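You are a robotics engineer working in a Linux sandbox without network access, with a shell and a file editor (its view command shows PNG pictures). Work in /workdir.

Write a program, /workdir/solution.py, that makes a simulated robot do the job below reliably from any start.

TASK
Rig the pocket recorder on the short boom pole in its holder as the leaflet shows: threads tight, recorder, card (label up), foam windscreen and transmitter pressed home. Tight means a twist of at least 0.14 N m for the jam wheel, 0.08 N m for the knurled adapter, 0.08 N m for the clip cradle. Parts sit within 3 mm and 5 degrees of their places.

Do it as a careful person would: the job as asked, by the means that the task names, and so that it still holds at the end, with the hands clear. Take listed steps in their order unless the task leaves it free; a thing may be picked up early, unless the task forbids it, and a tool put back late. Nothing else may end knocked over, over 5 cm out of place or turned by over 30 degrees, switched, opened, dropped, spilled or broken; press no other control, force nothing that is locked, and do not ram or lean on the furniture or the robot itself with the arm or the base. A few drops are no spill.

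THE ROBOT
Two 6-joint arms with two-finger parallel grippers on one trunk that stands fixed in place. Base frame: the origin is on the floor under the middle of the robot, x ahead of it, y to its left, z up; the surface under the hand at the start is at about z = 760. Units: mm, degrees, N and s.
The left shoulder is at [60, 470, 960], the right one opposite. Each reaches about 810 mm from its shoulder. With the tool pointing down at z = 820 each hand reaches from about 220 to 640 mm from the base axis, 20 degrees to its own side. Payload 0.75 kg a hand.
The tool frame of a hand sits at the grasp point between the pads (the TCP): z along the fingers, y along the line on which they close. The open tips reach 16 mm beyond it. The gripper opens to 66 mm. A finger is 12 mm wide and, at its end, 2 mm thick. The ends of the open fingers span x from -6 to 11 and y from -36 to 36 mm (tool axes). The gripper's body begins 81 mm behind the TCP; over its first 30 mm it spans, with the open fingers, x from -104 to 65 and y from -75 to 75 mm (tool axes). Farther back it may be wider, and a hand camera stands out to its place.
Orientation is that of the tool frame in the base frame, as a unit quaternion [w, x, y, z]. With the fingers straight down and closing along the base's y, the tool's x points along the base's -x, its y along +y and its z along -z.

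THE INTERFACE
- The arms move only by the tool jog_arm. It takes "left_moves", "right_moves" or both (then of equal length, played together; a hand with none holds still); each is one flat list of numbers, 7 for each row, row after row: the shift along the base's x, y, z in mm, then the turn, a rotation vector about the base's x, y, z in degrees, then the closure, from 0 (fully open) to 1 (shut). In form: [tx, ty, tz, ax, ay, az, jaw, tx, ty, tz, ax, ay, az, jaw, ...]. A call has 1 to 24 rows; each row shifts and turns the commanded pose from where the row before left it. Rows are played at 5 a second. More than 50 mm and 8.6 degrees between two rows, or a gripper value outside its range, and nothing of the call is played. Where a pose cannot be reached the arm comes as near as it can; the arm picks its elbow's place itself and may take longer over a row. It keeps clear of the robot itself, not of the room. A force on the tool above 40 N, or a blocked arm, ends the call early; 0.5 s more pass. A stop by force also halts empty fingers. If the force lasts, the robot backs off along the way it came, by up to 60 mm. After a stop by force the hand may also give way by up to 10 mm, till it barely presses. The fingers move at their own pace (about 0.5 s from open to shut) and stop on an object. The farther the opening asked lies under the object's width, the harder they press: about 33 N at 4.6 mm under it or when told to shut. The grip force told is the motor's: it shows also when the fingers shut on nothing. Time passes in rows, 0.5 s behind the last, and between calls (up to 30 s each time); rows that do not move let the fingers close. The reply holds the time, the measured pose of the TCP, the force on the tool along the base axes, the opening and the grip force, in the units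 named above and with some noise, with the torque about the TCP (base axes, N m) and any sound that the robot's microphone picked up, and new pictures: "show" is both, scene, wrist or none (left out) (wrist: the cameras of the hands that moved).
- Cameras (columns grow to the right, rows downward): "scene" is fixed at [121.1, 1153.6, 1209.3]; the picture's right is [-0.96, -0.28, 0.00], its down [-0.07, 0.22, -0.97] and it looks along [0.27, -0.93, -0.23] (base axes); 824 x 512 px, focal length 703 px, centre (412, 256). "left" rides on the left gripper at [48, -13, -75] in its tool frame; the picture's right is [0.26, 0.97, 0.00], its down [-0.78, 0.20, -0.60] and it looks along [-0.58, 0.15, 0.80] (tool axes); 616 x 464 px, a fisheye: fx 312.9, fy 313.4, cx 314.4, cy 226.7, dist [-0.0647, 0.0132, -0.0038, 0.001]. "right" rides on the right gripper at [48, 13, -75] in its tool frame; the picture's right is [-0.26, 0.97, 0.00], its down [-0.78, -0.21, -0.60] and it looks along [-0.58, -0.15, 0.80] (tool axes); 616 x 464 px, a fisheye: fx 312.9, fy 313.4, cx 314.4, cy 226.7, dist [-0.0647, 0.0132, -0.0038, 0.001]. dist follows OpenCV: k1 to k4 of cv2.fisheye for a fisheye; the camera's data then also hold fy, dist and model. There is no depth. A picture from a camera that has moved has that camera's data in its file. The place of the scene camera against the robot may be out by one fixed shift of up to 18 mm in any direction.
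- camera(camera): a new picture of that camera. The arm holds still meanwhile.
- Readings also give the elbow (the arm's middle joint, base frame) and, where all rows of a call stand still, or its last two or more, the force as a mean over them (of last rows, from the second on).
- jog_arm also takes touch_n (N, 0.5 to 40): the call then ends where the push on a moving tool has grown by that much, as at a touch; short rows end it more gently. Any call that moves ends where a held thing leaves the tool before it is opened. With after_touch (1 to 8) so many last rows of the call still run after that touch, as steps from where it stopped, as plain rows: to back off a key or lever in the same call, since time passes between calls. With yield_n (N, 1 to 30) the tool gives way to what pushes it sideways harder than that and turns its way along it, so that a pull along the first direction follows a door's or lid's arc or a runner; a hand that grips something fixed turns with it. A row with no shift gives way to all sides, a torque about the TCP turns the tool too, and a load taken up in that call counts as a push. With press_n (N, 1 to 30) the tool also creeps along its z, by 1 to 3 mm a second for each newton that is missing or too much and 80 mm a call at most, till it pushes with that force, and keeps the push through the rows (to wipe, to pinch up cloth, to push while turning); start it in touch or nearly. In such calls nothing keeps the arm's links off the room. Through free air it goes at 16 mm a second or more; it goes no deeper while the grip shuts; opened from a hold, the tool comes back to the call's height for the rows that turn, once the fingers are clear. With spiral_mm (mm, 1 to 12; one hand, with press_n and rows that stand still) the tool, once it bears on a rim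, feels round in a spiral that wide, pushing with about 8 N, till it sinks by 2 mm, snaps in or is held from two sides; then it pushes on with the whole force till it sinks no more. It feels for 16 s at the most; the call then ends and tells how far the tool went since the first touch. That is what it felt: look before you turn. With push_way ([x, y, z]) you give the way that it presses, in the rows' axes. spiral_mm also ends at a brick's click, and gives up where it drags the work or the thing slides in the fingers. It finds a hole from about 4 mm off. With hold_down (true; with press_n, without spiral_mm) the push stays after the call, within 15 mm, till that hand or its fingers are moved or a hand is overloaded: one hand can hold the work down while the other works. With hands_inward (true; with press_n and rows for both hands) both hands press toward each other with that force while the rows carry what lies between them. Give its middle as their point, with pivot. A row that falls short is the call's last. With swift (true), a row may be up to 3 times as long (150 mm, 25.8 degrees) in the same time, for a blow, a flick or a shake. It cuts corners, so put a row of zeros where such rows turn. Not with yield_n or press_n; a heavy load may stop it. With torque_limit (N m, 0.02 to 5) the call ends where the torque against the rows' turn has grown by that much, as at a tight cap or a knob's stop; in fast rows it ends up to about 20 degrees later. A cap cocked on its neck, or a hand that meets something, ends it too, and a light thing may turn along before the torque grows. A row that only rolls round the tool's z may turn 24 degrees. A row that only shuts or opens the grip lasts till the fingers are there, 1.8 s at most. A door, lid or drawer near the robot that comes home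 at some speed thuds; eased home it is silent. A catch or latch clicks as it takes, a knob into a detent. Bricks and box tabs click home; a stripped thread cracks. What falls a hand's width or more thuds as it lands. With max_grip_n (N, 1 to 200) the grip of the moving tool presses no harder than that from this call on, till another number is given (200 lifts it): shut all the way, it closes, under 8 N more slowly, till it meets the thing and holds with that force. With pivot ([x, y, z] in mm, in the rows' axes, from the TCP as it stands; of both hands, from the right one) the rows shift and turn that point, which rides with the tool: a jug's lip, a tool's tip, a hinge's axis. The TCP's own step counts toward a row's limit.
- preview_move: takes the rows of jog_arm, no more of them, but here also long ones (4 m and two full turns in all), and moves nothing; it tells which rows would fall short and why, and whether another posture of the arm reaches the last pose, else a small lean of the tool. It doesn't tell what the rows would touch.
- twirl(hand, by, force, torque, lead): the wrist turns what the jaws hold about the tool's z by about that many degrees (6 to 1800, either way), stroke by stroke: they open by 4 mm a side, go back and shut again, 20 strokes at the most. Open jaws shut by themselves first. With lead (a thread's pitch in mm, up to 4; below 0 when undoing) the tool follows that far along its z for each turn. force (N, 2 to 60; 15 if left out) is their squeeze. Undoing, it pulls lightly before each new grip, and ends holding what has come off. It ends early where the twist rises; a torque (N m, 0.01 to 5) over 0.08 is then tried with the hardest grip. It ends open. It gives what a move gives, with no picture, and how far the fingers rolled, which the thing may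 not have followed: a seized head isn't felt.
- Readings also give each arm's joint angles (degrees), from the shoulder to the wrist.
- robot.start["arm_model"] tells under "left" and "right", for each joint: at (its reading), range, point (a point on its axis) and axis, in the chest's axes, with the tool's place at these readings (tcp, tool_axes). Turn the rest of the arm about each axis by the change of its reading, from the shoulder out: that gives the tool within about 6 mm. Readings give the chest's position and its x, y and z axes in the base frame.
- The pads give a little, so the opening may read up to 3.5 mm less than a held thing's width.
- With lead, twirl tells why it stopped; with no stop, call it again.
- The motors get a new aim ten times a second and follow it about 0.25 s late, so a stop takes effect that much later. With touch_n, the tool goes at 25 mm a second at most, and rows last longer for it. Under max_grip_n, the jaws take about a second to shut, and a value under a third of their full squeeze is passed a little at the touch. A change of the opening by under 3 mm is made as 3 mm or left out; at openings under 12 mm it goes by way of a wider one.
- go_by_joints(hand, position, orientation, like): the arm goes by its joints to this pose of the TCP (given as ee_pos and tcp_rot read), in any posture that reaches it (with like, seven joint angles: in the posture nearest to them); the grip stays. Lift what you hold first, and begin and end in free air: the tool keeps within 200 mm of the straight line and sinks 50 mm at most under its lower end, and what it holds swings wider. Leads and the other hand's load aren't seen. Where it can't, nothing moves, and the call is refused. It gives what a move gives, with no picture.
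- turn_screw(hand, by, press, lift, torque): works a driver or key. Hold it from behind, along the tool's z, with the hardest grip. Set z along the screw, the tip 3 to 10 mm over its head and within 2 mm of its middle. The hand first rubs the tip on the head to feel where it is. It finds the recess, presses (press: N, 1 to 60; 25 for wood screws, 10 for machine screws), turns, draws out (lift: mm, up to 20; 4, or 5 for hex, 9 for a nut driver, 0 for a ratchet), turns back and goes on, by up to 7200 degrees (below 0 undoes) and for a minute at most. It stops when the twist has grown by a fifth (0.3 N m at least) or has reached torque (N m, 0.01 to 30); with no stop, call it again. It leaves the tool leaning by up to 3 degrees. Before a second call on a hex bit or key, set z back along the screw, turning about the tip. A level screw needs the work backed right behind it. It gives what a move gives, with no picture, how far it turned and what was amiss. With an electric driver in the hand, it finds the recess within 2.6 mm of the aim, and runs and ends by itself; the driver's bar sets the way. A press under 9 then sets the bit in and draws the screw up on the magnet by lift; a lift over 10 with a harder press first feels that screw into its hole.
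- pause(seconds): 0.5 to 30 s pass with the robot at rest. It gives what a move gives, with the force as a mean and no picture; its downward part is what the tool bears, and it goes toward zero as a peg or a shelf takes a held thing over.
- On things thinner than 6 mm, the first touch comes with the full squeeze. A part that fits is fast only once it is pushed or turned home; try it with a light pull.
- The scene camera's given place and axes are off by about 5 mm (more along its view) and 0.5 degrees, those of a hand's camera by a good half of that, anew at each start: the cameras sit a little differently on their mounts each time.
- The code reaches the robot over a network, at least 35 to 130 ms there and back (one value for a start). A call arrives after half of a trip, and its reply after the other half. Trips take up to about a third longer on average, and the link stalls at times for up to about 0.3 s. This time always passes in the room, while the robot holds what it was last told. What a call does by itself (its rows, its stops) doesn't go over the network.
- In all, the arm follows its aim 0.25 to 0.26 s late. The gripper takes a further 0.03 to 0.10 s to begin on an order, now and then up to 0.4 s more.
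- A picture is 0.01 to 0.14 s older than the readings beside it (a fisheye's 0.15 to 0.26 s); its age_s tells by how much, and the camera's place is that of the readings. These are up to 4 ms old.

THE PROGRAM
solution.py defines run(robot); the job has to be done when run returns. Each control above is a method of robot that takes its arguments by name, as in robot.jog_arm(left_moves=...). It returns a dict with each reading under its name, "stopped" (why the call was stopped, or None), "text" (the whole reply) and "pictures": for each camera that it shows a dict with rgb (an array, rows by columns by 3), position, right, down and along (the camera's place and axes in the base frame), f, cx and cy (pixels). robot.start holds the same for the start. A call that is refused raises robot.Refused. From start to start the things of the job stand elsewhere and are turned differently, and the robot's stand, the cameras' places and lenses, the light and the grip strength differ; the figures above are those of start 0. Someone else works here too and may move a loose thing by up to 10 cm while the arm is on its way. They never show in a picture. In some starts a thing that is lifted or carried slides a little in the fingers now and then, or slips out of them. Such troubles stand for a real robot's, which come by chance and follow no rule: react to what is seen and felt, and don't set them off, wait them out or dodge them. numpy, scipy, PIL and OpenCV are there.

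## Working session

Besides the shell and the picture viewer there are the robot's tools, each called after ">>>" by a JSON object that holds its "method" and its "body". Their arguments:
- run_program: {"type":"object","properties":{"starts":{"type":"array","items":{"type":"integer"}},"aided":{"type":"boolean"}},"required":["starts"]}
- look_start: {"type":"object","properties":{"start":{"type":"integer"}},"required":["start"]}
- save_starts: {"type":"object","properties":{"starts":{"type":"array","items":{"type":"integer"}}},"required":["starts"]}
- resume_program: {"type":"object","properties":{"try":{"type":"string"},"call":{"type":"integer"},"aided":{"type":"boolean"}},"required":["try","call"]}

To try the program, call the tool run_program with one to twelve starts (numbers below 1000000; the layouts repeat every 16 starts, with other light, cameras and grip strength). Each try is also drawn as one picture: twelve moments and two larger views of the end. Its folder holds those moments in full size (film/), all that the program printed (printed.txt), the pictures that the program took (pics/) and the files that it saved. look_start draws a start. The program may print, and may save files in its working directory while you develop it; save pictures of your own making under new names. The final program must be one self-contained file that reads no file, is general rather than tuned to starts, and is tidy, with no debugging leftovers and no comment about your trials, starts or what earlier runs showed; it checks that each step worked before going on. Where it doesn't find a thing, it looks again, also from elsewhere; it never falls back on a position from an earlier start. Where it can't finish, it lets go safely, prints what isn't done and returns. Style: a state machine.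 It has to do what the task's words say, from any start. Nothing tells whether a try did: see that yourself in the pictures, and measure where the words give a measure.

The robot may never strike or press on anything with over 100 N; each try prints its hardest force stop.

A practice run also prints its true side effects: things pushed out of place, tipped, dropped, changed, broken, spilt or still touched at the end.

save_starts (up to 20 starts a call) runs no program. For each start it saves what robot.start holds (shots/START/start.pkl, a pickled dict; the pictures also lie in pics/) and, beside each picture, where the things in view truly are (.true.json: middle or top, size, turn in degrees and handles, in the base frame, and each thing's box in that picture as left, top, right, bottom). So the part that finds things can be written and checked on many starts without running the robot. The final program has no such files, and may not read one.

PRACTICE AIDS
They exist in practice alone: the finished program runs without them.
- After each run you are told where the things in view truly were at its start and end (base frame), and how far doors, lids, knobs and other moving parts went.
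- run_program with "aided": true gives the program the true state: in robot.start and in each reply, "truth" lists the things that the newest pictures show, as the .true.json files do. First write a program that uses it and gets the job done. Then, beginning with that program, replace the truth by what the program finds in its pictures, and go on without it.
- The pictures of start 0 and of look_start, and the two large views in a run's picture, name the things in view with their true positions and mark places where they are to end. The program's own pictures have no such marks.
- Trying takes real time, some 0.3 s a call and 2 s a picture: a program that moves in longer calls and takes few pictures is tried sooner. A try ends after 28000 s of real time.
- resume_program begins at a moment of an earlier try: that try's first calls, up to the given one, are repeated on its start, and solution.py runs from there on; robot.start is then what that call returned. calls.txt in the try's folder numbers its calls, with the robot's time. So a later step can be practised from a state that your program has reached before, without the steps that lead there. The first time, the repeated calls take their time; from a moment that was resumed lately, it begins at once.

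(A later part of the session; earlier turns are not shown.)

```bash
cd /workdir; ls; ls src dev; wc -l src/* solution.py
```

```text
dev
pics
runs
shots
solution.py
src
start0
dev:
arm0.py
base.py
build.py
e.py
e1.py
e10.py
e11.py
e12.py
e13.py
e14.py
e15.py
e16.py
e17.py
e18.py
e19.py
e2.py
e3.py
e4.py
e5.py
e6.py
e7.py
e8.py
e9.py
ebrace.py
ed.py
grid0.py
grid1.py
grid2.py
lib.py
loc004.pkl
n.sh
p1.py
rec.py
s.sh
shapefit.py
src_036
t1.py
t10.py
t11.py
t12.py
t13.py
t14.py
t15.py
t16.py
t17.py
t18.py
t19.py
t2.py
t20.py
t21.py
t22.py
t23.py
t24.py
t25.py
t3.py
t4.py
t5.py
t6.py
t7.py
t8.py
t9.py
tools.py
x.py

src:
10_geometry.py
20_board.py
30_calibration.py
40_shapes.py
45_fitting.py
48_finding.py
50_room.py
55_hand.py
60_bench.py
70_handling.py
80_rigging.py
85_pressing.py
90_machine.py
   192 src/10_geometry.py
   239 src/20_board.py
    99 src/30_calibration.py
   143 src/40_shapes.py
   163 src/45_fitting.py
   168 src/48_finding.py
    58 src/50_room.py
   253 src/55_hand.py
   225 src/60_bench.py
   285 src/70_handling.py
   273 src/80_rigging.py
   250 src/85_pressing.py
    52 src/90_machine.py
  2600 solution.py
  5000 total
```

```bash
cd /workdir; cat src/85_pressing*
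```

```text
# ----------------------------------------------------------------------------------------------------------------------
# The push fits
# ----------------------------------------------------------------------------------------------------------------------
class Port:
    """Where a part sits on its host, how far it goes in along its -z, the push that starts it, and the hardest push
    that the host stands without being held."""

    def __init__(self, host, home, depth, touch, force):
        self.host, self.home, self.depth, self.touch, self.force = host, home, depth, touch, force


PORTS = {"recorder": Port("cradle", pose((0.0, 9.8, CRADLE_FLOOR + 1.2)), 17.8, 2.0, 28.0),
         "card": Port("recorder", pose(SLOT - 24.4 * EX, np.column_stack([EY, EZ, EX])), 24.4, 1.5, 10.0),
         "foam": Port("recorder", pose((0.0, 57.3, 15.0), np.column_stack([-EX, EZ, EY])), 23.5, 2.5, 11.0),
         "transmitter": Port("recorder", pose(JACK + (0.0, 13.8, 0.8), np.column_stack([EX, EZ, -EY])), 13.8, 3.0, 5.0)}
# What is tried each time that a part stands at the rim of its port: a share of the starting push, and circles to rub in.
FEELING = ((0.0, ()), (0.3, ()), (1.0, ()), (1.0, (1.2,)), (1.0, (1.2, 2.4)), (1.4, (1.2,)), (1.4, ()))
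FINGER_ENDS = corners((-0.8, 8.8), (-1.8, 1.8), (14.8,))


class Rigger(Screwer):
    def __init__(self, robot):
        super().__init__(robot)
        self.fitted, self.pressed, self.pops = set(), set(), 0

    def heard(self, sound):
        return sum(hand.sounds.count(sound) for hand in self.hands.values())

    def home(self, name):
        return self.parts[PORTS[name].host] @ PORTS[name].home

    def aimed(self, hand, out, offset=(0.0, 0.0)):
        """The tool frame that holds the load so far out of its home."""
        return self.home(hand.load) @ pose((*offset, out)) @ inverse(hand.seat)

    def standing(self, name, frame):
        """How far a part stands out of its home, and how far beside the way there."""
        place = (inverse(self.home(name)) @ frame)[:3, 3]
        return place[2], norm(place[:2])

    def guided(self, hand):
        """A narrow port decides where the load runs; steering against that would only jam it."""
        return (inverse(self.home(hand.load)) @ hand.part)[:2, 3] * (0.7 if hand.load in ("card", "transmitter") else 0.0)

    def sight(self, hand, carried=False):
        """Look at the load, and in the same picture at the recorder if that is where the load goes."""
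        picture, name = self.inspect(hand, carried), hand.load
        if PORTS[name].host == "recorder":
            seen = picture.tool @ inverse(hand.tool)
            covers = self.covers("recorder", "holder", "stud") + [(SHAPES[name], picture.tool @ hand.seat)]
            fit = Fit([picture], SHAPES["recorder"], seen @ self.parts["recorder"], loose(1.2, 0.2), (8, 6, 4, 3, 2, 2),
                      covers)
            note('sight', step_to(seen @ self.parts["recorder"], fit.frame), round(fit.quality, 2), round(fit.seen, 2))
            if fit.quality > 0.4 and fit.seen > 0.08:
                self.parts["recorder"] = inverse(seen) @ fit.frame

    def feel_in(self, hand, offset):
        """Move the load on toward its port, and feel round for the mouth where it meets the rim. True once it is in."""
        name, port, point, way = hand.load, PORTS[hand.load], hand.seat[:3, 3], -self.home(hand.load)[:3, 2]
        stands, out = 0, self.standing(name, hand.part)[0]
        while stands < len(FEELING):
            share, circles = FEELING[stands]
            force = share * port.touch * (out < port.depth + 3.0)
            if out > port.depth - 2.0:
                hand.plunge(self.aimed(hand, min(out - 1.0, port.depth - 0.5), offset), point, way, circles, force)
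            else:
                hand.push(self.aimed(hand, 0.0, self.guided(hand)), point, way, force, min(port.depth - out, 3.5))
            rel(self, hand, 'enter %g %g' % (force, len(circles)))
            before, (out, beside) = out, self.standing(name, hand.part)
            stands += before - out < 0.6
            if out < port.depth - 4.0:
                self.inspect(hand)
                out, beside = self.standing(name, hand.part)
                if out < port.depth - 3.0:
                    return beside < 4.0
                stands += 1
        return False

    def enter(self, hand):
        """Bring the load into the mouth of its port."""
        depth, way = PORTS[hand.load].depth, -self.home(hand.load)[:3, 2]
        self.travel(hand, hand.calibration.joints(self.aimed(hand, depth + 22.0)))
        self.sight(hand, carried=True)
        for attempt in range(4):
            offset = self.random.normal(0.0, 0.4 * attempt, 2)
            hand.slide(self.aimed(hand, depth + 12.0), 4.0)
            self.sight(hand)
            hand.settle(self.aimed(hand, depth + 7.0), hand.seat[:3, 3], way, across=0.6, tries=4)
            self.sight(hand)
            hand.settle(self.aimed(hand, depth + 3.5, offset), hand.seat[:3, 3], way, across=0.4, tries=4)
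            rel(self, hand, 'near')
            if self.feel_in(hand, offset):
                return
            hand.relax()
            hand.slide(shifted(hand.tool, (self.standing(hand.load, hand.part)[0] - depth - 12.0) * way), 4.0, free=False)
        raise Trouble("the %s did not go into its place" % hand.load)

    def insert(self, name):
        """Fetch a part and start it in its port."""
        if name not in self.fitted:
            way = [self.home(name) @ pose(out * EZ) for out in (PORTS[name].depth + 22.0, PORTS[name].depth, 0.0)]
            self.enter(self.fetch(name, np.array([way]), (PORTS[name].host, "cradle"))[0])

    def line_up(self, hand):
        """Lower the recorder to the cradle's floor so that it misses the lip at the tail."""
        for _ in range(4):
            hand.settle(self.aimed(hand, 5.0), hand.seat[:3, 3], across=0.6)
            for _ in range(2):
                hand.plunge(self.aimed(hand, 1.0), hand.seat[:3, 3], -EZ)
                rel(self, hand, 'lined')
            if abs((inverse(self.home("recorder")) @ hand.part)[1, 3]) < 1.0:
                break

    def press(self, hand):
        """Push the load on, harder where it stands, till it snaps, leaves its way or stands the hardest push."""
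        name, port, way = hand.load, PORTS[hand.load], -self.home(hand.load)[:3, 2]
        force, snaps, offset = 0.5 * port.touch, self.heard("snap"), self.guided(hand)
        out, beside = self.standing(name, hand.part)
        while force <= port.force and out > -4.0 and beside < 5.0 and self.heard("snap") == snaps:
            hand.push(self.aimed(hand, 0.0, offset), hand.seat[:3, 3], way, force, np.clip(out, 1.0, 3.0))
            rel(self, hand, 'press %g' % force)
            before, (out, beside) = out, self.standing(name, hand.part)
            force += max(1.0, port.force / 10.0) * (before - out < 0.7)

    def touch(self, hand, name, way):
        """Set the shut finger tips on the outer end of a fitted part. Gives their place and the point that touches."""
        azimuth, lean, spin = corners(np.arange(0, 360, 15), np.arange(30, 91, 10), np.arange(0, 360, 45)).T
        turns = tool_turns(azimuth, lean, spin)
        turns = turns[turns[:, :, 2] @ way > 0.55]
        leads = np.exp(way @ turns @ FINGER_ENDS.T)
        tips = leads @ FINGER_ENDS / leads.sum(axis=1, keepdims=True)

        def tools():
            end = apply(self.parts[name], solid_points(name)[:, 2].max() * EZ)
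            return pose(end - (turns @ tips[..., None])[..., 0], turns)

        steps = np.stack([shifted(tools(), -back * way) for back in (30.0, -5.0)], axis=1)
        ease = self.ease(hand, steps, 0.0, self.boxes(name)) + 1.5 * turns[:, :, 2] @ way
        best = ease.argmax()
        if not np.isfinite(ease[best]):
            raise Trouble("the %s hand does not reach the %s" % (hand.side, name))
        note('touch', hand.side, turns[best][:, 2], turns[best][:, 0], ease[best])
        self.out.add(hand.side)
        self.go(hand, hand.calibration.joints(steps[best, 0]), 0.0)
        self.refit(name, [hand.look()], 1.5, 2.0)
        goal, tip = tools()[best], tips[best]
        hand.slide(shifted(goal, -8.0 * way), 5.0)
        hand.settle(shifted(goal, -4.0 * way), tip, way, across=1.0, angle=3.0)
        for _ in range(2):
            hand.plunge(goal, tip, way, force=1.0)
            note('touched', hand.miss(goal, tip), hand.force)
        return goal, tip

    def press_between(self):
        """Push the transmitter with the left finger tips while the right ones hold the rig against that at its nose."""
        left, right, way = self.hands["left"], self.hands["right"], -self.home("transmitter")[:3, 2]
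        snaps = self.heard("snap")
        nose, tail = self.touch(right, "foam", -way), self.touch(left, "transmitter", way)
        hardest, force = min(24.0, left.strongest(tail[1], way), right.strongest(nose[1], way) + 4.0), 2.0
        while force < hardest and self.heard("snap") == snaps and not (left.stopped or right.stopped):
            force = min(force + 2.5, hardest)
            right.push(*nose, -way, force - 4.0, 1.0)
            left.push(*tail, way, force, 1.0)
            note('between', CALLS[0], round(force, 1), right.miss(*nose)[:3], right.force, left.miss(*tail)[:3], left.force)
            if max(norm(right.miss(*nose)[:3]), norm(left.miss(*tail)[:3])) > 14.0:
                break
        for force in np.arange(force - 7.0, 0.0, -5.0):
            for hand, contact, sense in ((left, tail, 1.0), (right, nose, -1.0)):
                hand.push(*contact, sense * way, force, 0.0)
        left.relax()
        right.relax()
        left.slide(shifted(left.tool, -30.0 * way))
        right.slide(shifted(right.tool, 30.0 * way))

    def measure_recorder(self):
        """Look at the recorder in its cradle and at the stud below it, and take the cradle's turn from it."""
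        frame, pictures = self.parts["recorder"], []
        for _ in range(2):
            pictures = self.views(apply(frame, middle_of("recorder")), 160.0, 2, pictures, elevation=50.0,
                                  without=("cradle", *PORTS))
            covers = [(SHAPES[name], frame @ PORTS[name].home) for name in self.fitted - {"recorder"}]
            fit = self.fit_near(pictures, SHAPES["recorder"], frame, loose((2.0, 2.0, 3.0), (1.5, 1.5, 4.0)), covers)
            if fit.quality > 0.25:
                for name in self.fitted - {"recorder"}:
                    self.parts[name] = fit.frame @ inverse(frame) @ self.parts[name]
                self.parts["recorder"] = fit.frame
                self.parts["cradle"] = self.on_stud(THREADS["cradle"].home, yaw_of(fit.frame))
                stack = self.fit_stack(pictures, ("wheel", "adapter"), self.covers("holder", "stud", "wheel", "adapter"))
                if stack.quality > 0.3:
                    self.move_stud(stack.frame[:3, 3])
                note('recorder', step_to(self.home("recorder"), fit.frame), round(yaw_of(fit.frame), 1), round(fit.quality, 2), 'stack', stack.frame[:2, 3], round(stack.quality, 2))
                return
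        self.fitted.discard("recorder")
        raise Lost("the recorder was not seen in the cradle")

    def measure_fit(self, name):
        """Look at a part in its port, and tell how far it is from its home."""
        self.measure_recorder()
        if name == "recorder":
            out, beside = self.standing(name, self.parts[name])
            return max(out, 0.4 * beside)
        frame, pictures = self.home(name) @ pose(max(0.0, self.standing(name, self.parts[name])[0]) * EZ), []
        for _ in range(2):
            pictures = self.views(apply(frame, 28.0 * EZ if name == "card" else middle_of(name)), 150.0, 2, pictures,
                                  elevation=50.0, without=("cradle", "recorder", name))
            fit = max((Fit(pictures, SHAPES[name], frame @ pose(out * EZ), loose((1.5, 1.5, 3.0), 1.5),
                           (14, 10, 7, 5, 3, 2, 2), [(SHAPES["recorder"], self.parts["recorder"])])
                       for out in (0.0, -5.0, 5.0, 10.0)), key=lambda fit: fit.quality)
            note('fit', name, step_to(self.home(name), fit.frame), round(fit.quality, 2))
            if fit.quality > 0.25:
                self.parts[name] = fit.frame
                return self.standing(name, fit.frame)[0]
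        self.fitted.discard(name)
        raise Lost("the %s was not seen in its place" % name)

    def press_home(self, name):
        """Press a started part home, taking hold of it anew if need be, and see that it is there."""
        if name in self.pressed:
            return
        (hand, grip), snaps, again = self.holds[name], self.heard("snap"), name in self.fitted
        if not hand.load:
            self.measure_fit(name)
            if name != "transmitter":
                self.fitted.discard(name)
                self.take(hand, name, grip)
        if hand.load:
            if name == "recorder":
                self.line_up(hand)
            self.press(hand)
            self.release(hand)
        self.fitted.add(name)
        if name == "transmitter" and self.heard("snap") == snaps:
            self.press_between()
        if self.measure_fit(name) > (2.5 if self.heard("snap") > snaps else 1.0 if again else -np.inf):
            raise Trouble("the %s is not home" % name)
        self.pressed.add(name)
        if name == "recorder":
            self.pops = self.heard("pop")

    def keep_tight(self, always):
        """A push on one part may have undone the recorder's clip or the cradle's thread: see to that."""
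        out, beside = self.standing("recorder", self.parts["recorder"])
        if self.heard("pop") > self.pops or out > 2.5 or beside > 5.0:
            self.pressed.discard("recorder")
            raise Lost("the recorder has come loose")
        if always or self.cradle_to_turn() > 2.0:
            self.crank(("cradle", *self.fitted))
            self.measure_recorder()
            if self.cradle_to_turn() > 4.0:
                raise Trouble("the cradle is not at its stop")
```

```bash
cd /workdir; cat src/10_geometry.py src/50_room.py src/55_hand.py
```

```text
"""Rig the pocket recorder on the short boom pole.

All planning is done in the frame of the work board (origin in the middle of its top, x away from the robot, z up).
The board's printed grid tells where a hand camera truly is; parts are found by fitting their outlines.
Units are mm, degrees, N and s.
"""
import math

import cv2
import numpy as np
from scipy.spatial import ConvexHull, cKDTree
from scipy.spatial.transform import Rotation

# ----------------------------------------------------------------------------------------------------------------------
# Geometry
# ----------------------------------------------------------------------------------------------------------------------
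EX, EY, EZ = np.eye(3)


class Trouble(Exception):
    """A step did not work; it may be tried again."""


class Lost(Trouble):
    """A part has left the fingers, or the place where it was put."""


class Slid(Trouble):
    """A part sits so badly in the fingers that it has to be set down and taken anew."""


def norm(v):
    return np.linalg.norm(v, axis=-1)


def unit(v):
    v = np.asarray(v, float)
    return v / (norm(v)[..., None] + 1e-12)


def wrap(degrees):
    return (np.asarray(degrees) + 180.0) % 360.0 - 180.0


def turn(vector):
    """Rotation matrix of a rotation vector in degrees."""
    return cv2.Rodrigues(np.radians(np.asarray(vector, float)))[0]


def turn_of(matrix):
    """Rotation vector in degrees of a rotation matrix."""
    return np.degrees(Rotation.from_matrix(matrix).as_rotvec())


def about(axis, degrees):
    """Rotation matrices about coordinate axis 0, 1 or 2, for one angle or an array of angles."""
    angle = np.radians(np.asarray(degrees, float))
    i, j = (axis + 1) % 3, (axis + 2) % 3
    out = np.zeros(angle.shape + (3, 3))
    out[..., axis, axis] = 1.0
    out[..., i, i] = out[..., j, j] = np.cos(angle)
    out[..., j, i] = np.sin(angle)
    out[..., i, j] = -np.sin(angle)
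    return out


def pose(position=(0.0, 0.0, 0.0), rotation=None):
    """Homogeneous matrices from positions and rotations."""
    position = np.asarray(position, float)
    rotation = np.eye(3) if rotation is None else np.asarray(rotation, float)
    out = np.zeros(np.broadcast_shapes(position.shape[:-1], rotation.shape[:-2]) + (4, 4))
    out[..., :3, :3] = rotation
    out[..., :3, 3] = position
    out[..., 3, 3] = 1.0
    return out


def inverse(frame):
    back = np.swapaxes(frame[..., :3, :3], -1, -2)
    return pose(-(back @ frame[..., :3, 3:])[..., 0], back)


def apply(frame, points):
    return np.asarray(points, float) @ np.swapaxes(frame[..., :3, :3], -1, -2) + (
        frame[:3, 3] if frame.ndim == 2 else frame[..., None, :3, 3])


def shifted(frame, shift):
    return pose(shift) @ frame


def nudged(frame, step):
    """A frame moved by six numbers (shift and rotation vector) given in its own axes."""
    return frame @ pose(step[:3], turn(step[3:]))


def step_to(frame, other):
    """The six numbers that nudge one frame into another."""
    local = inverse(frame) @ other
    return np.r_[local[:3, 3], turn_of(local[:3, :3])]


def swung(frame, centre, vector):
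    """A frame turned about a point by a rotation vector."""
    return pose(centre, turn(vector)) @ pose(-np.asarray(centre, float)) @ frame


def flat(x, y, z, yaw):
    return pose((x, y, z), about(2, yaw))


def yaw_of(frame):
    return math.degrees(math.atan2(frame[1, 0], frame[0, 0]))


def tilt_of(frame):
    return math.degrees(math.acos(np.clip(frame[2, 2], -1.0, 1.0)))


def between(first, second, share):
    step = step_to(first, second)
    return nudged(first, step * share)


def jacobian(function, x, delta=0.01):
    value = function(x)
    return value, np.stack([(function(x + delta * e) - value) / delta for e in np.eye(len(x))], axis=-1)


class Kinematics:
    """Closed-form model of one arm. Both arms use the joint signs of an arm whose roll axes point outward."""
    JOINTS = [0, 1, 3, 4, 5, 6]

    def __init__(self, model, chest):
        at = np.array(model["at"])[self.JOINTS]
        points = np.array(model["point"])[self.JOINTS] + np.array(chest)
        axes = np.array(model["axis"])[self.JOINTS]
        self.sign = np.ones(6)
        self.sign[0] = np.sign(axes[0, 2])
        self.sign[3] = np.sign(axes[3] @ (points[4] - points[2]))
        self.sign[5] = np.sign(axes[5] @ np.array(model["tool_axes"][2]))
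        self.limits = np.sort(np.array(model["range"])[self.JOINTS] * self.sign[:, None], axis=1)
        self.shoulder = points[1]
        upper = points[2] - points[1]
        self.upper, self.fore = norm(upper), norm(points[4] - points[2])
        self.tool = norm(np.array(model["tcp"]) + np.array(chest) - points[4])
        heading = math.radians(at[0] * self.sign[0])
        ahead = upper[0] * math.cos(heading) + upper[1] * math.sin(heading)
        self.crank = math.degrees(math.atan2(ahead, upper[2])) - at[1]

    def elbow_and_wrist(self, q):
        waist = about(2, q[..., 0])
        elbow = self.shoulder + self.upper * (waist @ about(1, q[..., 1] + self.crank))[..., 2]
        forearm = waist @ about(1, q[..., 1] + q[..., 2])
        return elbow, elbow + self.fore * forearm[..., 2], forearm

    def forward(self, q):
        _, wrist, forearm = self.elbow_and_wrist(q)
        rotation = forearm @ about(2, q[..., 3]) @ about(1, q[..., 4]) @ about(2, q[..., 5])
        return pose(wrist + self.tool * rotation[..., 2], rotation)

    def backward(self, frame):
        """Joint angles for tool frames, always with the wrist bent the same way. Beyond reach the arm is stretched."""
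        rotation = frame[..., :3, :3]
        reach = frame[..., :3, 3] - self.tool * rotation[..., 2] - self.shoulder
        cosine = (norm(reach) ** 2 - self.upper ** 2 - self.fore ** 2) / (2 * self.upper * self.fore)
        bend = np.arccos(np.clip(cosine, -1.0, 1.0))
        waist = np.degrees(np.arctan2(reach[..., 1], reach[..., 0]))
        lift = np.degrees(np.arctan2(norm(reach[..., :2]), reach[..., 2])
                          - np.arctan2(self.fore * np.sin(bend), self.upper + self.fore * np.cos(bend))) - self.crank
        elbow = np.degrees(bend) + self.crank
        rest = np.swapaxes(about(2, waist) @ about(1, lift + elbow), -1, -2) @ rotation
        roll = np.degrees(np.arctan2(rest[..., 1, 2], rest[..., 0, 2]))
        pitch = np.degrees(np.arccos(np.clip(rest[..., 2, 2], -1.0, 1.0)))
        spin = np.degrees(np.arctan2(rest[..., 2, 1], -rest[..., 2, 0]))
        return np.stack([waist, lift, elbow, roll, pitch, spin], axis=-1)

    def slack(self, q):
        """Degrees to the nearest joint limit; elbow and wrist count from bends that still steer well."""
        margin = np.minimum(q - self.limits[:, 0], self.limits[:, 1] - q).min(axis=-1)
        return np.minimum(margin, np.minimum(q[..., 2] - self.crank - 16.0, q[..., 4] - 10.0))

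    def read(self, reply, side):
        """Joint angles from all the rounded readings of a reply."""
        coarse = np.array(reply[side + "_joint angles"])[self.JOINTS] * self.sign
        w, x, y, z = reply[side + "_tcp_rot"]
        told = pose(reply[side + "_ee_pos"], Rotation.from_quat([x, y, z, w]).as_matrix())
        weight = np.array([10.0, 10.0, 10.0, 15.0, 15.0, 15.0])
        error, slope = jacobian(lambda q: step_to(told, self.forward(q)) * weight, coarse)
        return coarse - np.linalg.solve(slope.T @ slope + 20.0 ** 2 * np.eye(6), slope.T @ error)


# ----------------------------------------------------------------------------------------------------------------------
# What the arms must keep clear of
# ----------------------------------------------------------------------------------------------------------------------
BOUNDS = {"wheel": [((-24, 24), (-10, 10), (0, 9.5)), ((-10, 10), (-24, 24), (0, 9.5)), ((-19, 19), (-19, 19), (0, 9.5))],
          "adapter": [((-9, 9), (-9, 9), (0, 24))],
          "cradle": [((-29.5, 29.5), (-50, -16), (16, 39)), ((-26, 26), (-16, 15), (0, 20)),
                     ((-20, 20), (15, 46), (16, 20))],
          "recorder": [((-26, 26), (-55, 55), (0, 31)), ((-21, 21), (55, 82), (3, 27))],
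          "card": [((-12, 12), (-1, 1), (0, 32))],
          "foam": [((-29, 29), (-21, 21), (0, 47))],
          "transmitter": [((-10, 10), (-8, 8), (14, 54)), ((-2, 2), (-2, 2), (0, 14))],
          "holder": [((-55, 55), (-54, 310), (0, 8.5)), ((-17, 17), (-14, 120), (0, 59)), ((-22, 22), (120, 376), (0, 62))],
          "stud": [((-8.5, 8.5), (-8.5, 8.5), (50, STUD_SHOULDER)), ((-5, 5), (-5, 5), (50, STUD_TOP))]}


def boxes_at(frame, spans):
    """Boxes as (frame of the middle, half sizes)."""
    return [(frame @ pose(np.mean(span, axis=1)), np.ptp(span, axis=1) / 2.0) for span in spans]


def surroundings(board):
    """Table, the things behind the board with the leaning leaflet, and the robot's own stand."""
    return (boxes_at(np.eye(4), [((-2000, 2000), (-2000, 2000), (-200, 0)), ((142, 900), (-2000, 2000), (0, 108))])
            + boxes_at(pose((150, 0, 0), about(1, 18)), [((0, 400), (30, 600), (0, 290))])
            + boxes_at(pose(-board), [((-300, 190), (-700, 700), (0, 850)), ((-60, 170), (-580, -360), (0, 900)),
                                      ((-60, 170), (360, 580), (0, 900))]))


def hand_balls(gap):
    """Balls (x, y, z, radius) in the tool frame that enclose fingers, body and cameras."""
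    half = gap / 2
    fingers = [(0.3, half + 1, 14.5, 1.2), (7.7, half + 1, 14.5, 1.2), (-1, half + 3, 7, 2.7), (8, half + 3, 7, 2.7),
               (-2, half + 5, -1, 4.2), (8, half + 5, -1, 4.2), (-5, half + 8, -14, 6.5), (9, half + 8, -14, 6.5),
               (-10, half + 13, -32, 10), (10, half + 13, -32, 10), (-16, half + 17, -56, 13), (17, half + 16, -52, 13),
               (0, 58, -98, 22), (0, 25, -98, 24), (48, 12, -86, 19)]
    body = [(45, 0, -112, 24), (-82, 0, -104, 25), (-85, 0, -130, 30), (-45, 0, -115, 30), (0, 0, -140, 42),
            (0, 0, -200, 45)]
    return np.array(fingers + [(x, -y, z, r) for x, y, z, r in fingers] + body)


def load_balls(name, seat):
    """Small balls along the edges of a held part, in the tool frame."""
    points = np.vstack([corners(*((low, (low + high) / 2, high) for low, high in span)) for span in BOUNDS[name]])
    return np.c_[apply(seat, points), np.zeros(len(points))]


def clearance(points, radii, boxes):
    """Least gap between sets of balls (... x n x 3) and boxes."""
    least = np.full(points.shape[:-2], 1e3)
    for frame, half in boxes:
        beyond = np.abs((points - frame[:3, 3]) @ frame[:3, :3]) - half
        gap = norm(np.maximum(beyond, 0.0)) + np.minimum(beyond.max(axis=-1), 0.0) - radii
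        least = np.minimum(least, gap.min(axis=-1))
    return least


def room_for(frames, balls, boxes):
    return clearance(apply(frames, balls[:, :3]), balls[:, 3], boxes)
# ----------------------------------------------------------------------------------------------------------------------
# One arm with its gripper and camera
# ----------------------------------------------------------------------------------------------------------------------
OPEN = 66.0


def sag(q):
    """How far the command must lie from a posture to hold it against gravity."""
    upper, fore, _ = gravity_levers(q)
    none = np.zeros_like(upper)
    return np.stack([none, -0.95 * upper - 0.58 * fore, -0.55 * fore, none, none, none], axis=-1)


def row_between(first, second):
    return np.r_[second[:3, 3] - first[:3, 3], turn_of(second[:3, :3] @ first[:3, :3].T)]


def tolerances(way, across, along, angle):
    """The matrix that scales an error (shift and turn) by what may be missed across a way, along it and in angle."""
    metric = np.eye(6) / angle
    metric[:3, :3] = np.outer(way, way) / along + (np.eye(3) - np.outer(way, way)) / across
    return metric


class Hand:
    """Friction gives each joint a dead band round its command; every move takes that band up ahead of the joint."""
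    PLAY = np.array([0.25, 0.65, 0.52, 0.23, 0.12, 0.28])
    STIFFNESS = np.array([1.2, 3.0, 4.5, 1.8, 1.6, 1.0])
    JUMPINESS, MOST_STRAIN = 0.2, 6.6

    def __init__(self, robot, side, board):
        self.robot, self.side = robot, side
        self.kinematics = Kinematics(robot.start["arm_model"][side], robot.start["chest position"])
        self.calibration = Calibration(self.kinematics, side, board)
        self.sounds = ""
        self.read(robot.start)
        self.aim = self.q + sag(self.q)
        self.jaw = OPEN
        self.squeeze = 200.0
        self.gain = np.ones(3, np.float32)
        self.load, self.seat = None, np.eye(4)

    def read(self, reply):
        self.time = reply["time"]
        self.angles, self.q = reply[self.side + "_joint angles"], self.kinematics.read(reply, self.side)
        self.gap = reply[self.side + "_finger_gap"]
        self.pinch = reply[self.side + "_finger_force"]
        self.force = np.array(reply[self.side + "_ft_force"])
        self.moment = np.array(reply[self.side + "_moment"])
        self.stopped, self.text = reply.get("stopped"), reply.get("text", "")
        self.sounds += self.text.partition("heard:")[2].partition("\n")[0]

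    @property
    def tool(self):
        return self.calibration.tool(self.q)

    @property
    def part(self):
        return self.tool @ self.seat

    @property
    def twist(self):
        """The torque against a clockwise turn about the vertical, with the friction of the last joint."""
        return (self.moment @ self.tool[:3, 2]) / self.tool[2, 2]

    def joints(self, frames):
        """Readings for tool frames near the present posture, with what the latest picture showed."""
        return self.calibration.joints(inverse(self.calibration.remainder(self.q)) @ frames)

    def send(self, aims, jaws, **options):
        """Play commanded postures, one to a row (more where a row would be too long). True if all were played."""
        steps, last = [], self.aim
        for aim, jaw in zip(aims, jaws):
            row = row_between(*self.kinematics.forward(np.array([last, aim])))
            count = int(max(norm(row[:3]) / 44.0, norm(row[3:]) / 8.0, np.abs(aim - last).max() / 14.0)) + 1
            steps += [(last + (aim - last) * (k + 1) / count, jaw) for k in range(count)]
            last = aim
        for first in range(0, len(steps), 24):
            part = steps[first:first + 24]
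            postures = np.array([self.aim] + [aim for aim, _ in part])
            frames = self.kinematics.forward(postures)
            rows = [np.r_[row_between(a, b), np.clip(1.0 - jaw / OPEN, 0.0, 1.0)]
                    for a, b, (_, jaw) in zip(frames, frames[1:], part)]
            try:
                self.read(self.robot.jog_arm(**{self.side + "_moves": [float(x) for x in np.ravel(rows)]}, **options))
            except self.robot.Refused as refusal:
                raise Trouble("a move was refused: %s" % refusal)
            self.aim, self.jaw = part[-1]
            cut_short = self.stopped or "as far as the arm can" in self.text
            if cut_short:
                self.hold_here()
            if self.load and not self.holds(self.load):
                raise Lost("the %s slipped out of the fingers" % self.load)
            if cut_short:
                return False
        return True

    def hold_here(self):
        """A call that was cut short leaves the command unknown: set it so that the arm stays where it is."""
        self.aim = self.q + sag(self.q)
        frame = self.kinematics.forward(self.aim)
        x, y, z, w = Rotation.from_matrix(frame[:3, :3]).as_quat().tolist()
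        try:
            self.robot.go_by_joints(hand=self.side, position=frame[:3, 3].tolist(), orientation=[w, x, y, z],
                                    like=self.angles)
        except self.robot.Refused:
            self.aim = self.q + 0.5 * sag(self.q)

    def holds(self, name):
        """Whether the opening of the shut fingers is that for a part."""
        least = {"card": 0.4, "foam": 22.0}.get(name, WIDTHS[name] - 6.0)
        return least < self.gap < WIDTHS[name] + 3.5

    def strain(self, point, forces):
        """How far the command must run ahead of the joints for a point of the tool to push with these forces."""
        slope = jacobian(lambda q: apply(self.calibration.tool(q), point), self.q)[1]
        return np.degrees(np.asarray(forces, float) @ slope / 1000.0) / self.STIFFNESS

    def strongest(self, point, way):
        """The hardest push along a way at which the arm does not yet count as blocked."""
        return self.MOST_STRAIN / np.abs(self.strain(point, way)).max()

    def follow(self, path, jaw=None, free=True, rest=0, strain=0.0, **options):
        """Pass through postures, one to a row. In `free` air the outcome corrects what is known of the command."""
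        jaw = self.jaw if jaw is None else jaw
        path = np.vstack([self.q, path])
        strain = np.broadcast_to(strain, path[1:].shape)
        ways, anchor, way = [], self.q, np.zeros(6)
        for q in path[1:]:
            moving = np.abs(q - anchor) > 0.1
            way, anchor = np.where(moving, np.sign(q - anchor), way), np.where(moving, q, anchor)
            ways.append(way)
        aims = list(path[1:] + sag(path[1:]) + np.array(ways) * self.PLAY + strain)
        aims = [self.q + sag(self.q) + 0.7 * ways[0] * self.PLAY + strain[0]] + aims + aims[-1:] * rest
        done = self.send(aims, [jaw] * len(aims), **options)
        if done and free:
            offset = self.aim - self.q - sag(self.q)
            went = way * (self.q - path[0]) > 0.15
            lash = np.where(went | (np.ptp(path, axis=0) > 2.0), way * self.PLAY, np.clip(offset, -self.PLAY, self.PLAY))
            self.aim = self.aim + 0.7 * (lash - offset)
        return done

    def line(self, goal, step=10.0, angle=4.0):
        """Postures along the straight way of the tool to a frame."""
        start = self.tool
        change = step_to(start, goal)
        count = int(max(norm(change[:3]) / step, norm(change[3:]) / angle)) + 1
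        return self.joints(np.array([nudged(start, change * (k + 1) / count) for k in range(count)]))

    def slide(self, goal, step=10.0, **options):
        path = self.line(goal, step)
        if self.kinematics.slack(path).min() < -8.0:
            raise Trouble("out of reach")
        return self.follow(path, **options)

    def miss(self, goal, point):
        return small_steps(self.tool @ pose(point), goal @ pose(point))

    def steering(self, point, metric, errors):
        """Joint steps that undo errors of a point of the tool. The large joints jerk, so few of them are used."""
        here = self.tool @ pose(point)
        slope = metric @ jacobian(lambda q: small_steps(here, self.calibration.tool(q) @ pose(point)), self.q)[1]
        errors, choices = np.atleast_2d(errors) @ metric, []
        for used in corners((0, 1), (0, 1), (0, 1)):
            part = slope * np.r_[used, 1, 1, 1]
            steps = errors @ part @ np.linalg.inv(part.T @ part + 0.05 * np.eye(6))
            jerks = (norm(part.T[:3]) ** 2).sum() * self.JUMPINESS ** 2 / 2
            choices.append((np.mean(norm(errors - steps @ part.T) ** 2) + jerks, steps))
        return min(choices, key=lambda choice: choice[0])[1]

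    def settle(self, goal, point=np.zeros(3), way=EZ, across=0.8, along=1.5, angle=1.5, tries=6):
        """Bring a point of the tool to its place within the tolerances across and along a way."""
        metric = tolerances(way, across, along, angle)
        for _ in range(tries):
            error = self.miss(goal, point)
            if norm(metric @ error) < 1.2:
                return True
            if not self.follow(self.q + self.steering(point, metric, error), rest=1):
                return False
        return norm(metric @ self.miss(goal, point)) < 2.0

    def plunge(self, goal, point, way, circles=(), force=0.0):
        """Press a point of the tool along a way toward its place, then rub round it in circles of these radii."""
        error = self.miss(goal, point)
        side = unit(np.cross(way, EX if abs(way[0]) < 0.8 else EY))
        rubs = [np.r_[radius * turn(way * angle) @ side, 0, 0, 0] for radius in circles for angle in range(0, 360, 45)]
        errors = np.array([0.5 * error, error] + [error + rub for rub in rubs] + [error] * bool(rubs))
        return self.follow(self.q + self.steering(point, tolerances(way, 0.4, 1.5, 2.0), errors), free=False, rest=1,
                           strain=self.strain(point, force * way))

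    def push(self, goal, point, way, force, lead=1.5):
        """Push a point of the tool along the line that leads to its place, with about that force."""
        ahead = self.miss(goal, point)[:3] @ way
        target = self.joints(shifted(goal, (lead - ahead) * way))
        self.follow([target], free=False, rest=2, strain=self.strain(point, force * way))
        return self.miss(goal, point)[:3] @ way

    def relax(self):
        """Stop pushing on whatever the tool touches."""
        self.follow([self.q], free=False)

    def wait(self, rows=1, **options):
        return self.send([self.aim] * rows, [self.jaw] * rows, **options)

    def grip(self, jaw, squeeze=200.0):
        """Work the fingers and wait until they stand."""
        self.jaw = jaw
        options = {} if squeeze == self.squeeze else {"max_grip_n": squeeze}
        self.squeeze = squeeze
        for _ in range(4):
            before = self.gap
            self.wait(2, **options)
            pressing = jaw < self.gap and self.pinch > 0.7 * min(squeeze, 22.0)
            if pressing or abs(self.gap - jaw) < 1.5 or abs(self.gap - before) < 0.4:
                break

    def look(self, cells=0):
        """A picture with the camera's true pose: from the grid where it shows, else from the joints."""
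        self.wait(2)
        picture = Picture(self.robot.camera(camera=self.side)["pictures"][self.side])
        picture.frame = self.tool @ self.calibration.mount
        picture.fingers = picture.hidden = paint(picture, finger_pieces(self.gap), self.tool, 14 if cells else 3)
        if self.load:
            picture.hidden = picture.hidden | paint(picture, SHAPES[self.load], self.tool @ self.seat, 8)
        green = is_green(picture.soft) & (picture.hidden == 0)
        if green.sum() > 8000:
            self.gain = (BOARD_GREEN / np.median(picture.soft[green], axis=0)).astype(np.float32)
        grid = GridFit(picture, picture.frame)
        if grid.solve(cells):
            doubt = 1.0 + 2.0 * (len(self.calibration.sightings) < 6)
            away = small_steps(picture.frame, grid.frame)
            if cells or (norm(away[:3]) < 5.0 * doubt and norm(away[3:]) < 1.5 * doubt):
                self.calibration.add_sighting(self.q, grid.frame, grid.information)
                picture.frame, picture.located = self.tool @ self.calibration.mount, True
                if grid.support > 400:
                    picture.frame = grid.frame
        picture.soft = picture.soft * self.gain
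        picture.hidden = picture.fingers
        picture.tool = picture.frame @ inverse(self.calibration.mount)
        return picture

    def find_fingers(self, picture):
        """Learn from the edges of the open fingers how the camera sits on the tool."""
        masked, picture.hidden = picture.hidden, np.zeros_like(picture.hidden)
        camera = inverse(self.calibration.mount)
        fingers = [Piece(apply(camera, piece.points), "dark") for piece in finger_pieces(self.gap)[:2]]
        fit = Fit([picture], fingers, picture.frame, loose(4.0, 0.5), (24, 16, 10, 6, 4, 3, 2, 2))
        picture.hidden = masked
        if fit.quality > 0.3:
            mount = inverse(fit.frame @ camera) @ picture.frame
            axes = np.kron(np.eye(2), mount[:3, :3])
            self.calibration.add_seat(mount, axes @ np.linalg.inv(fit.spread) @ axes.T)
        return fit
```

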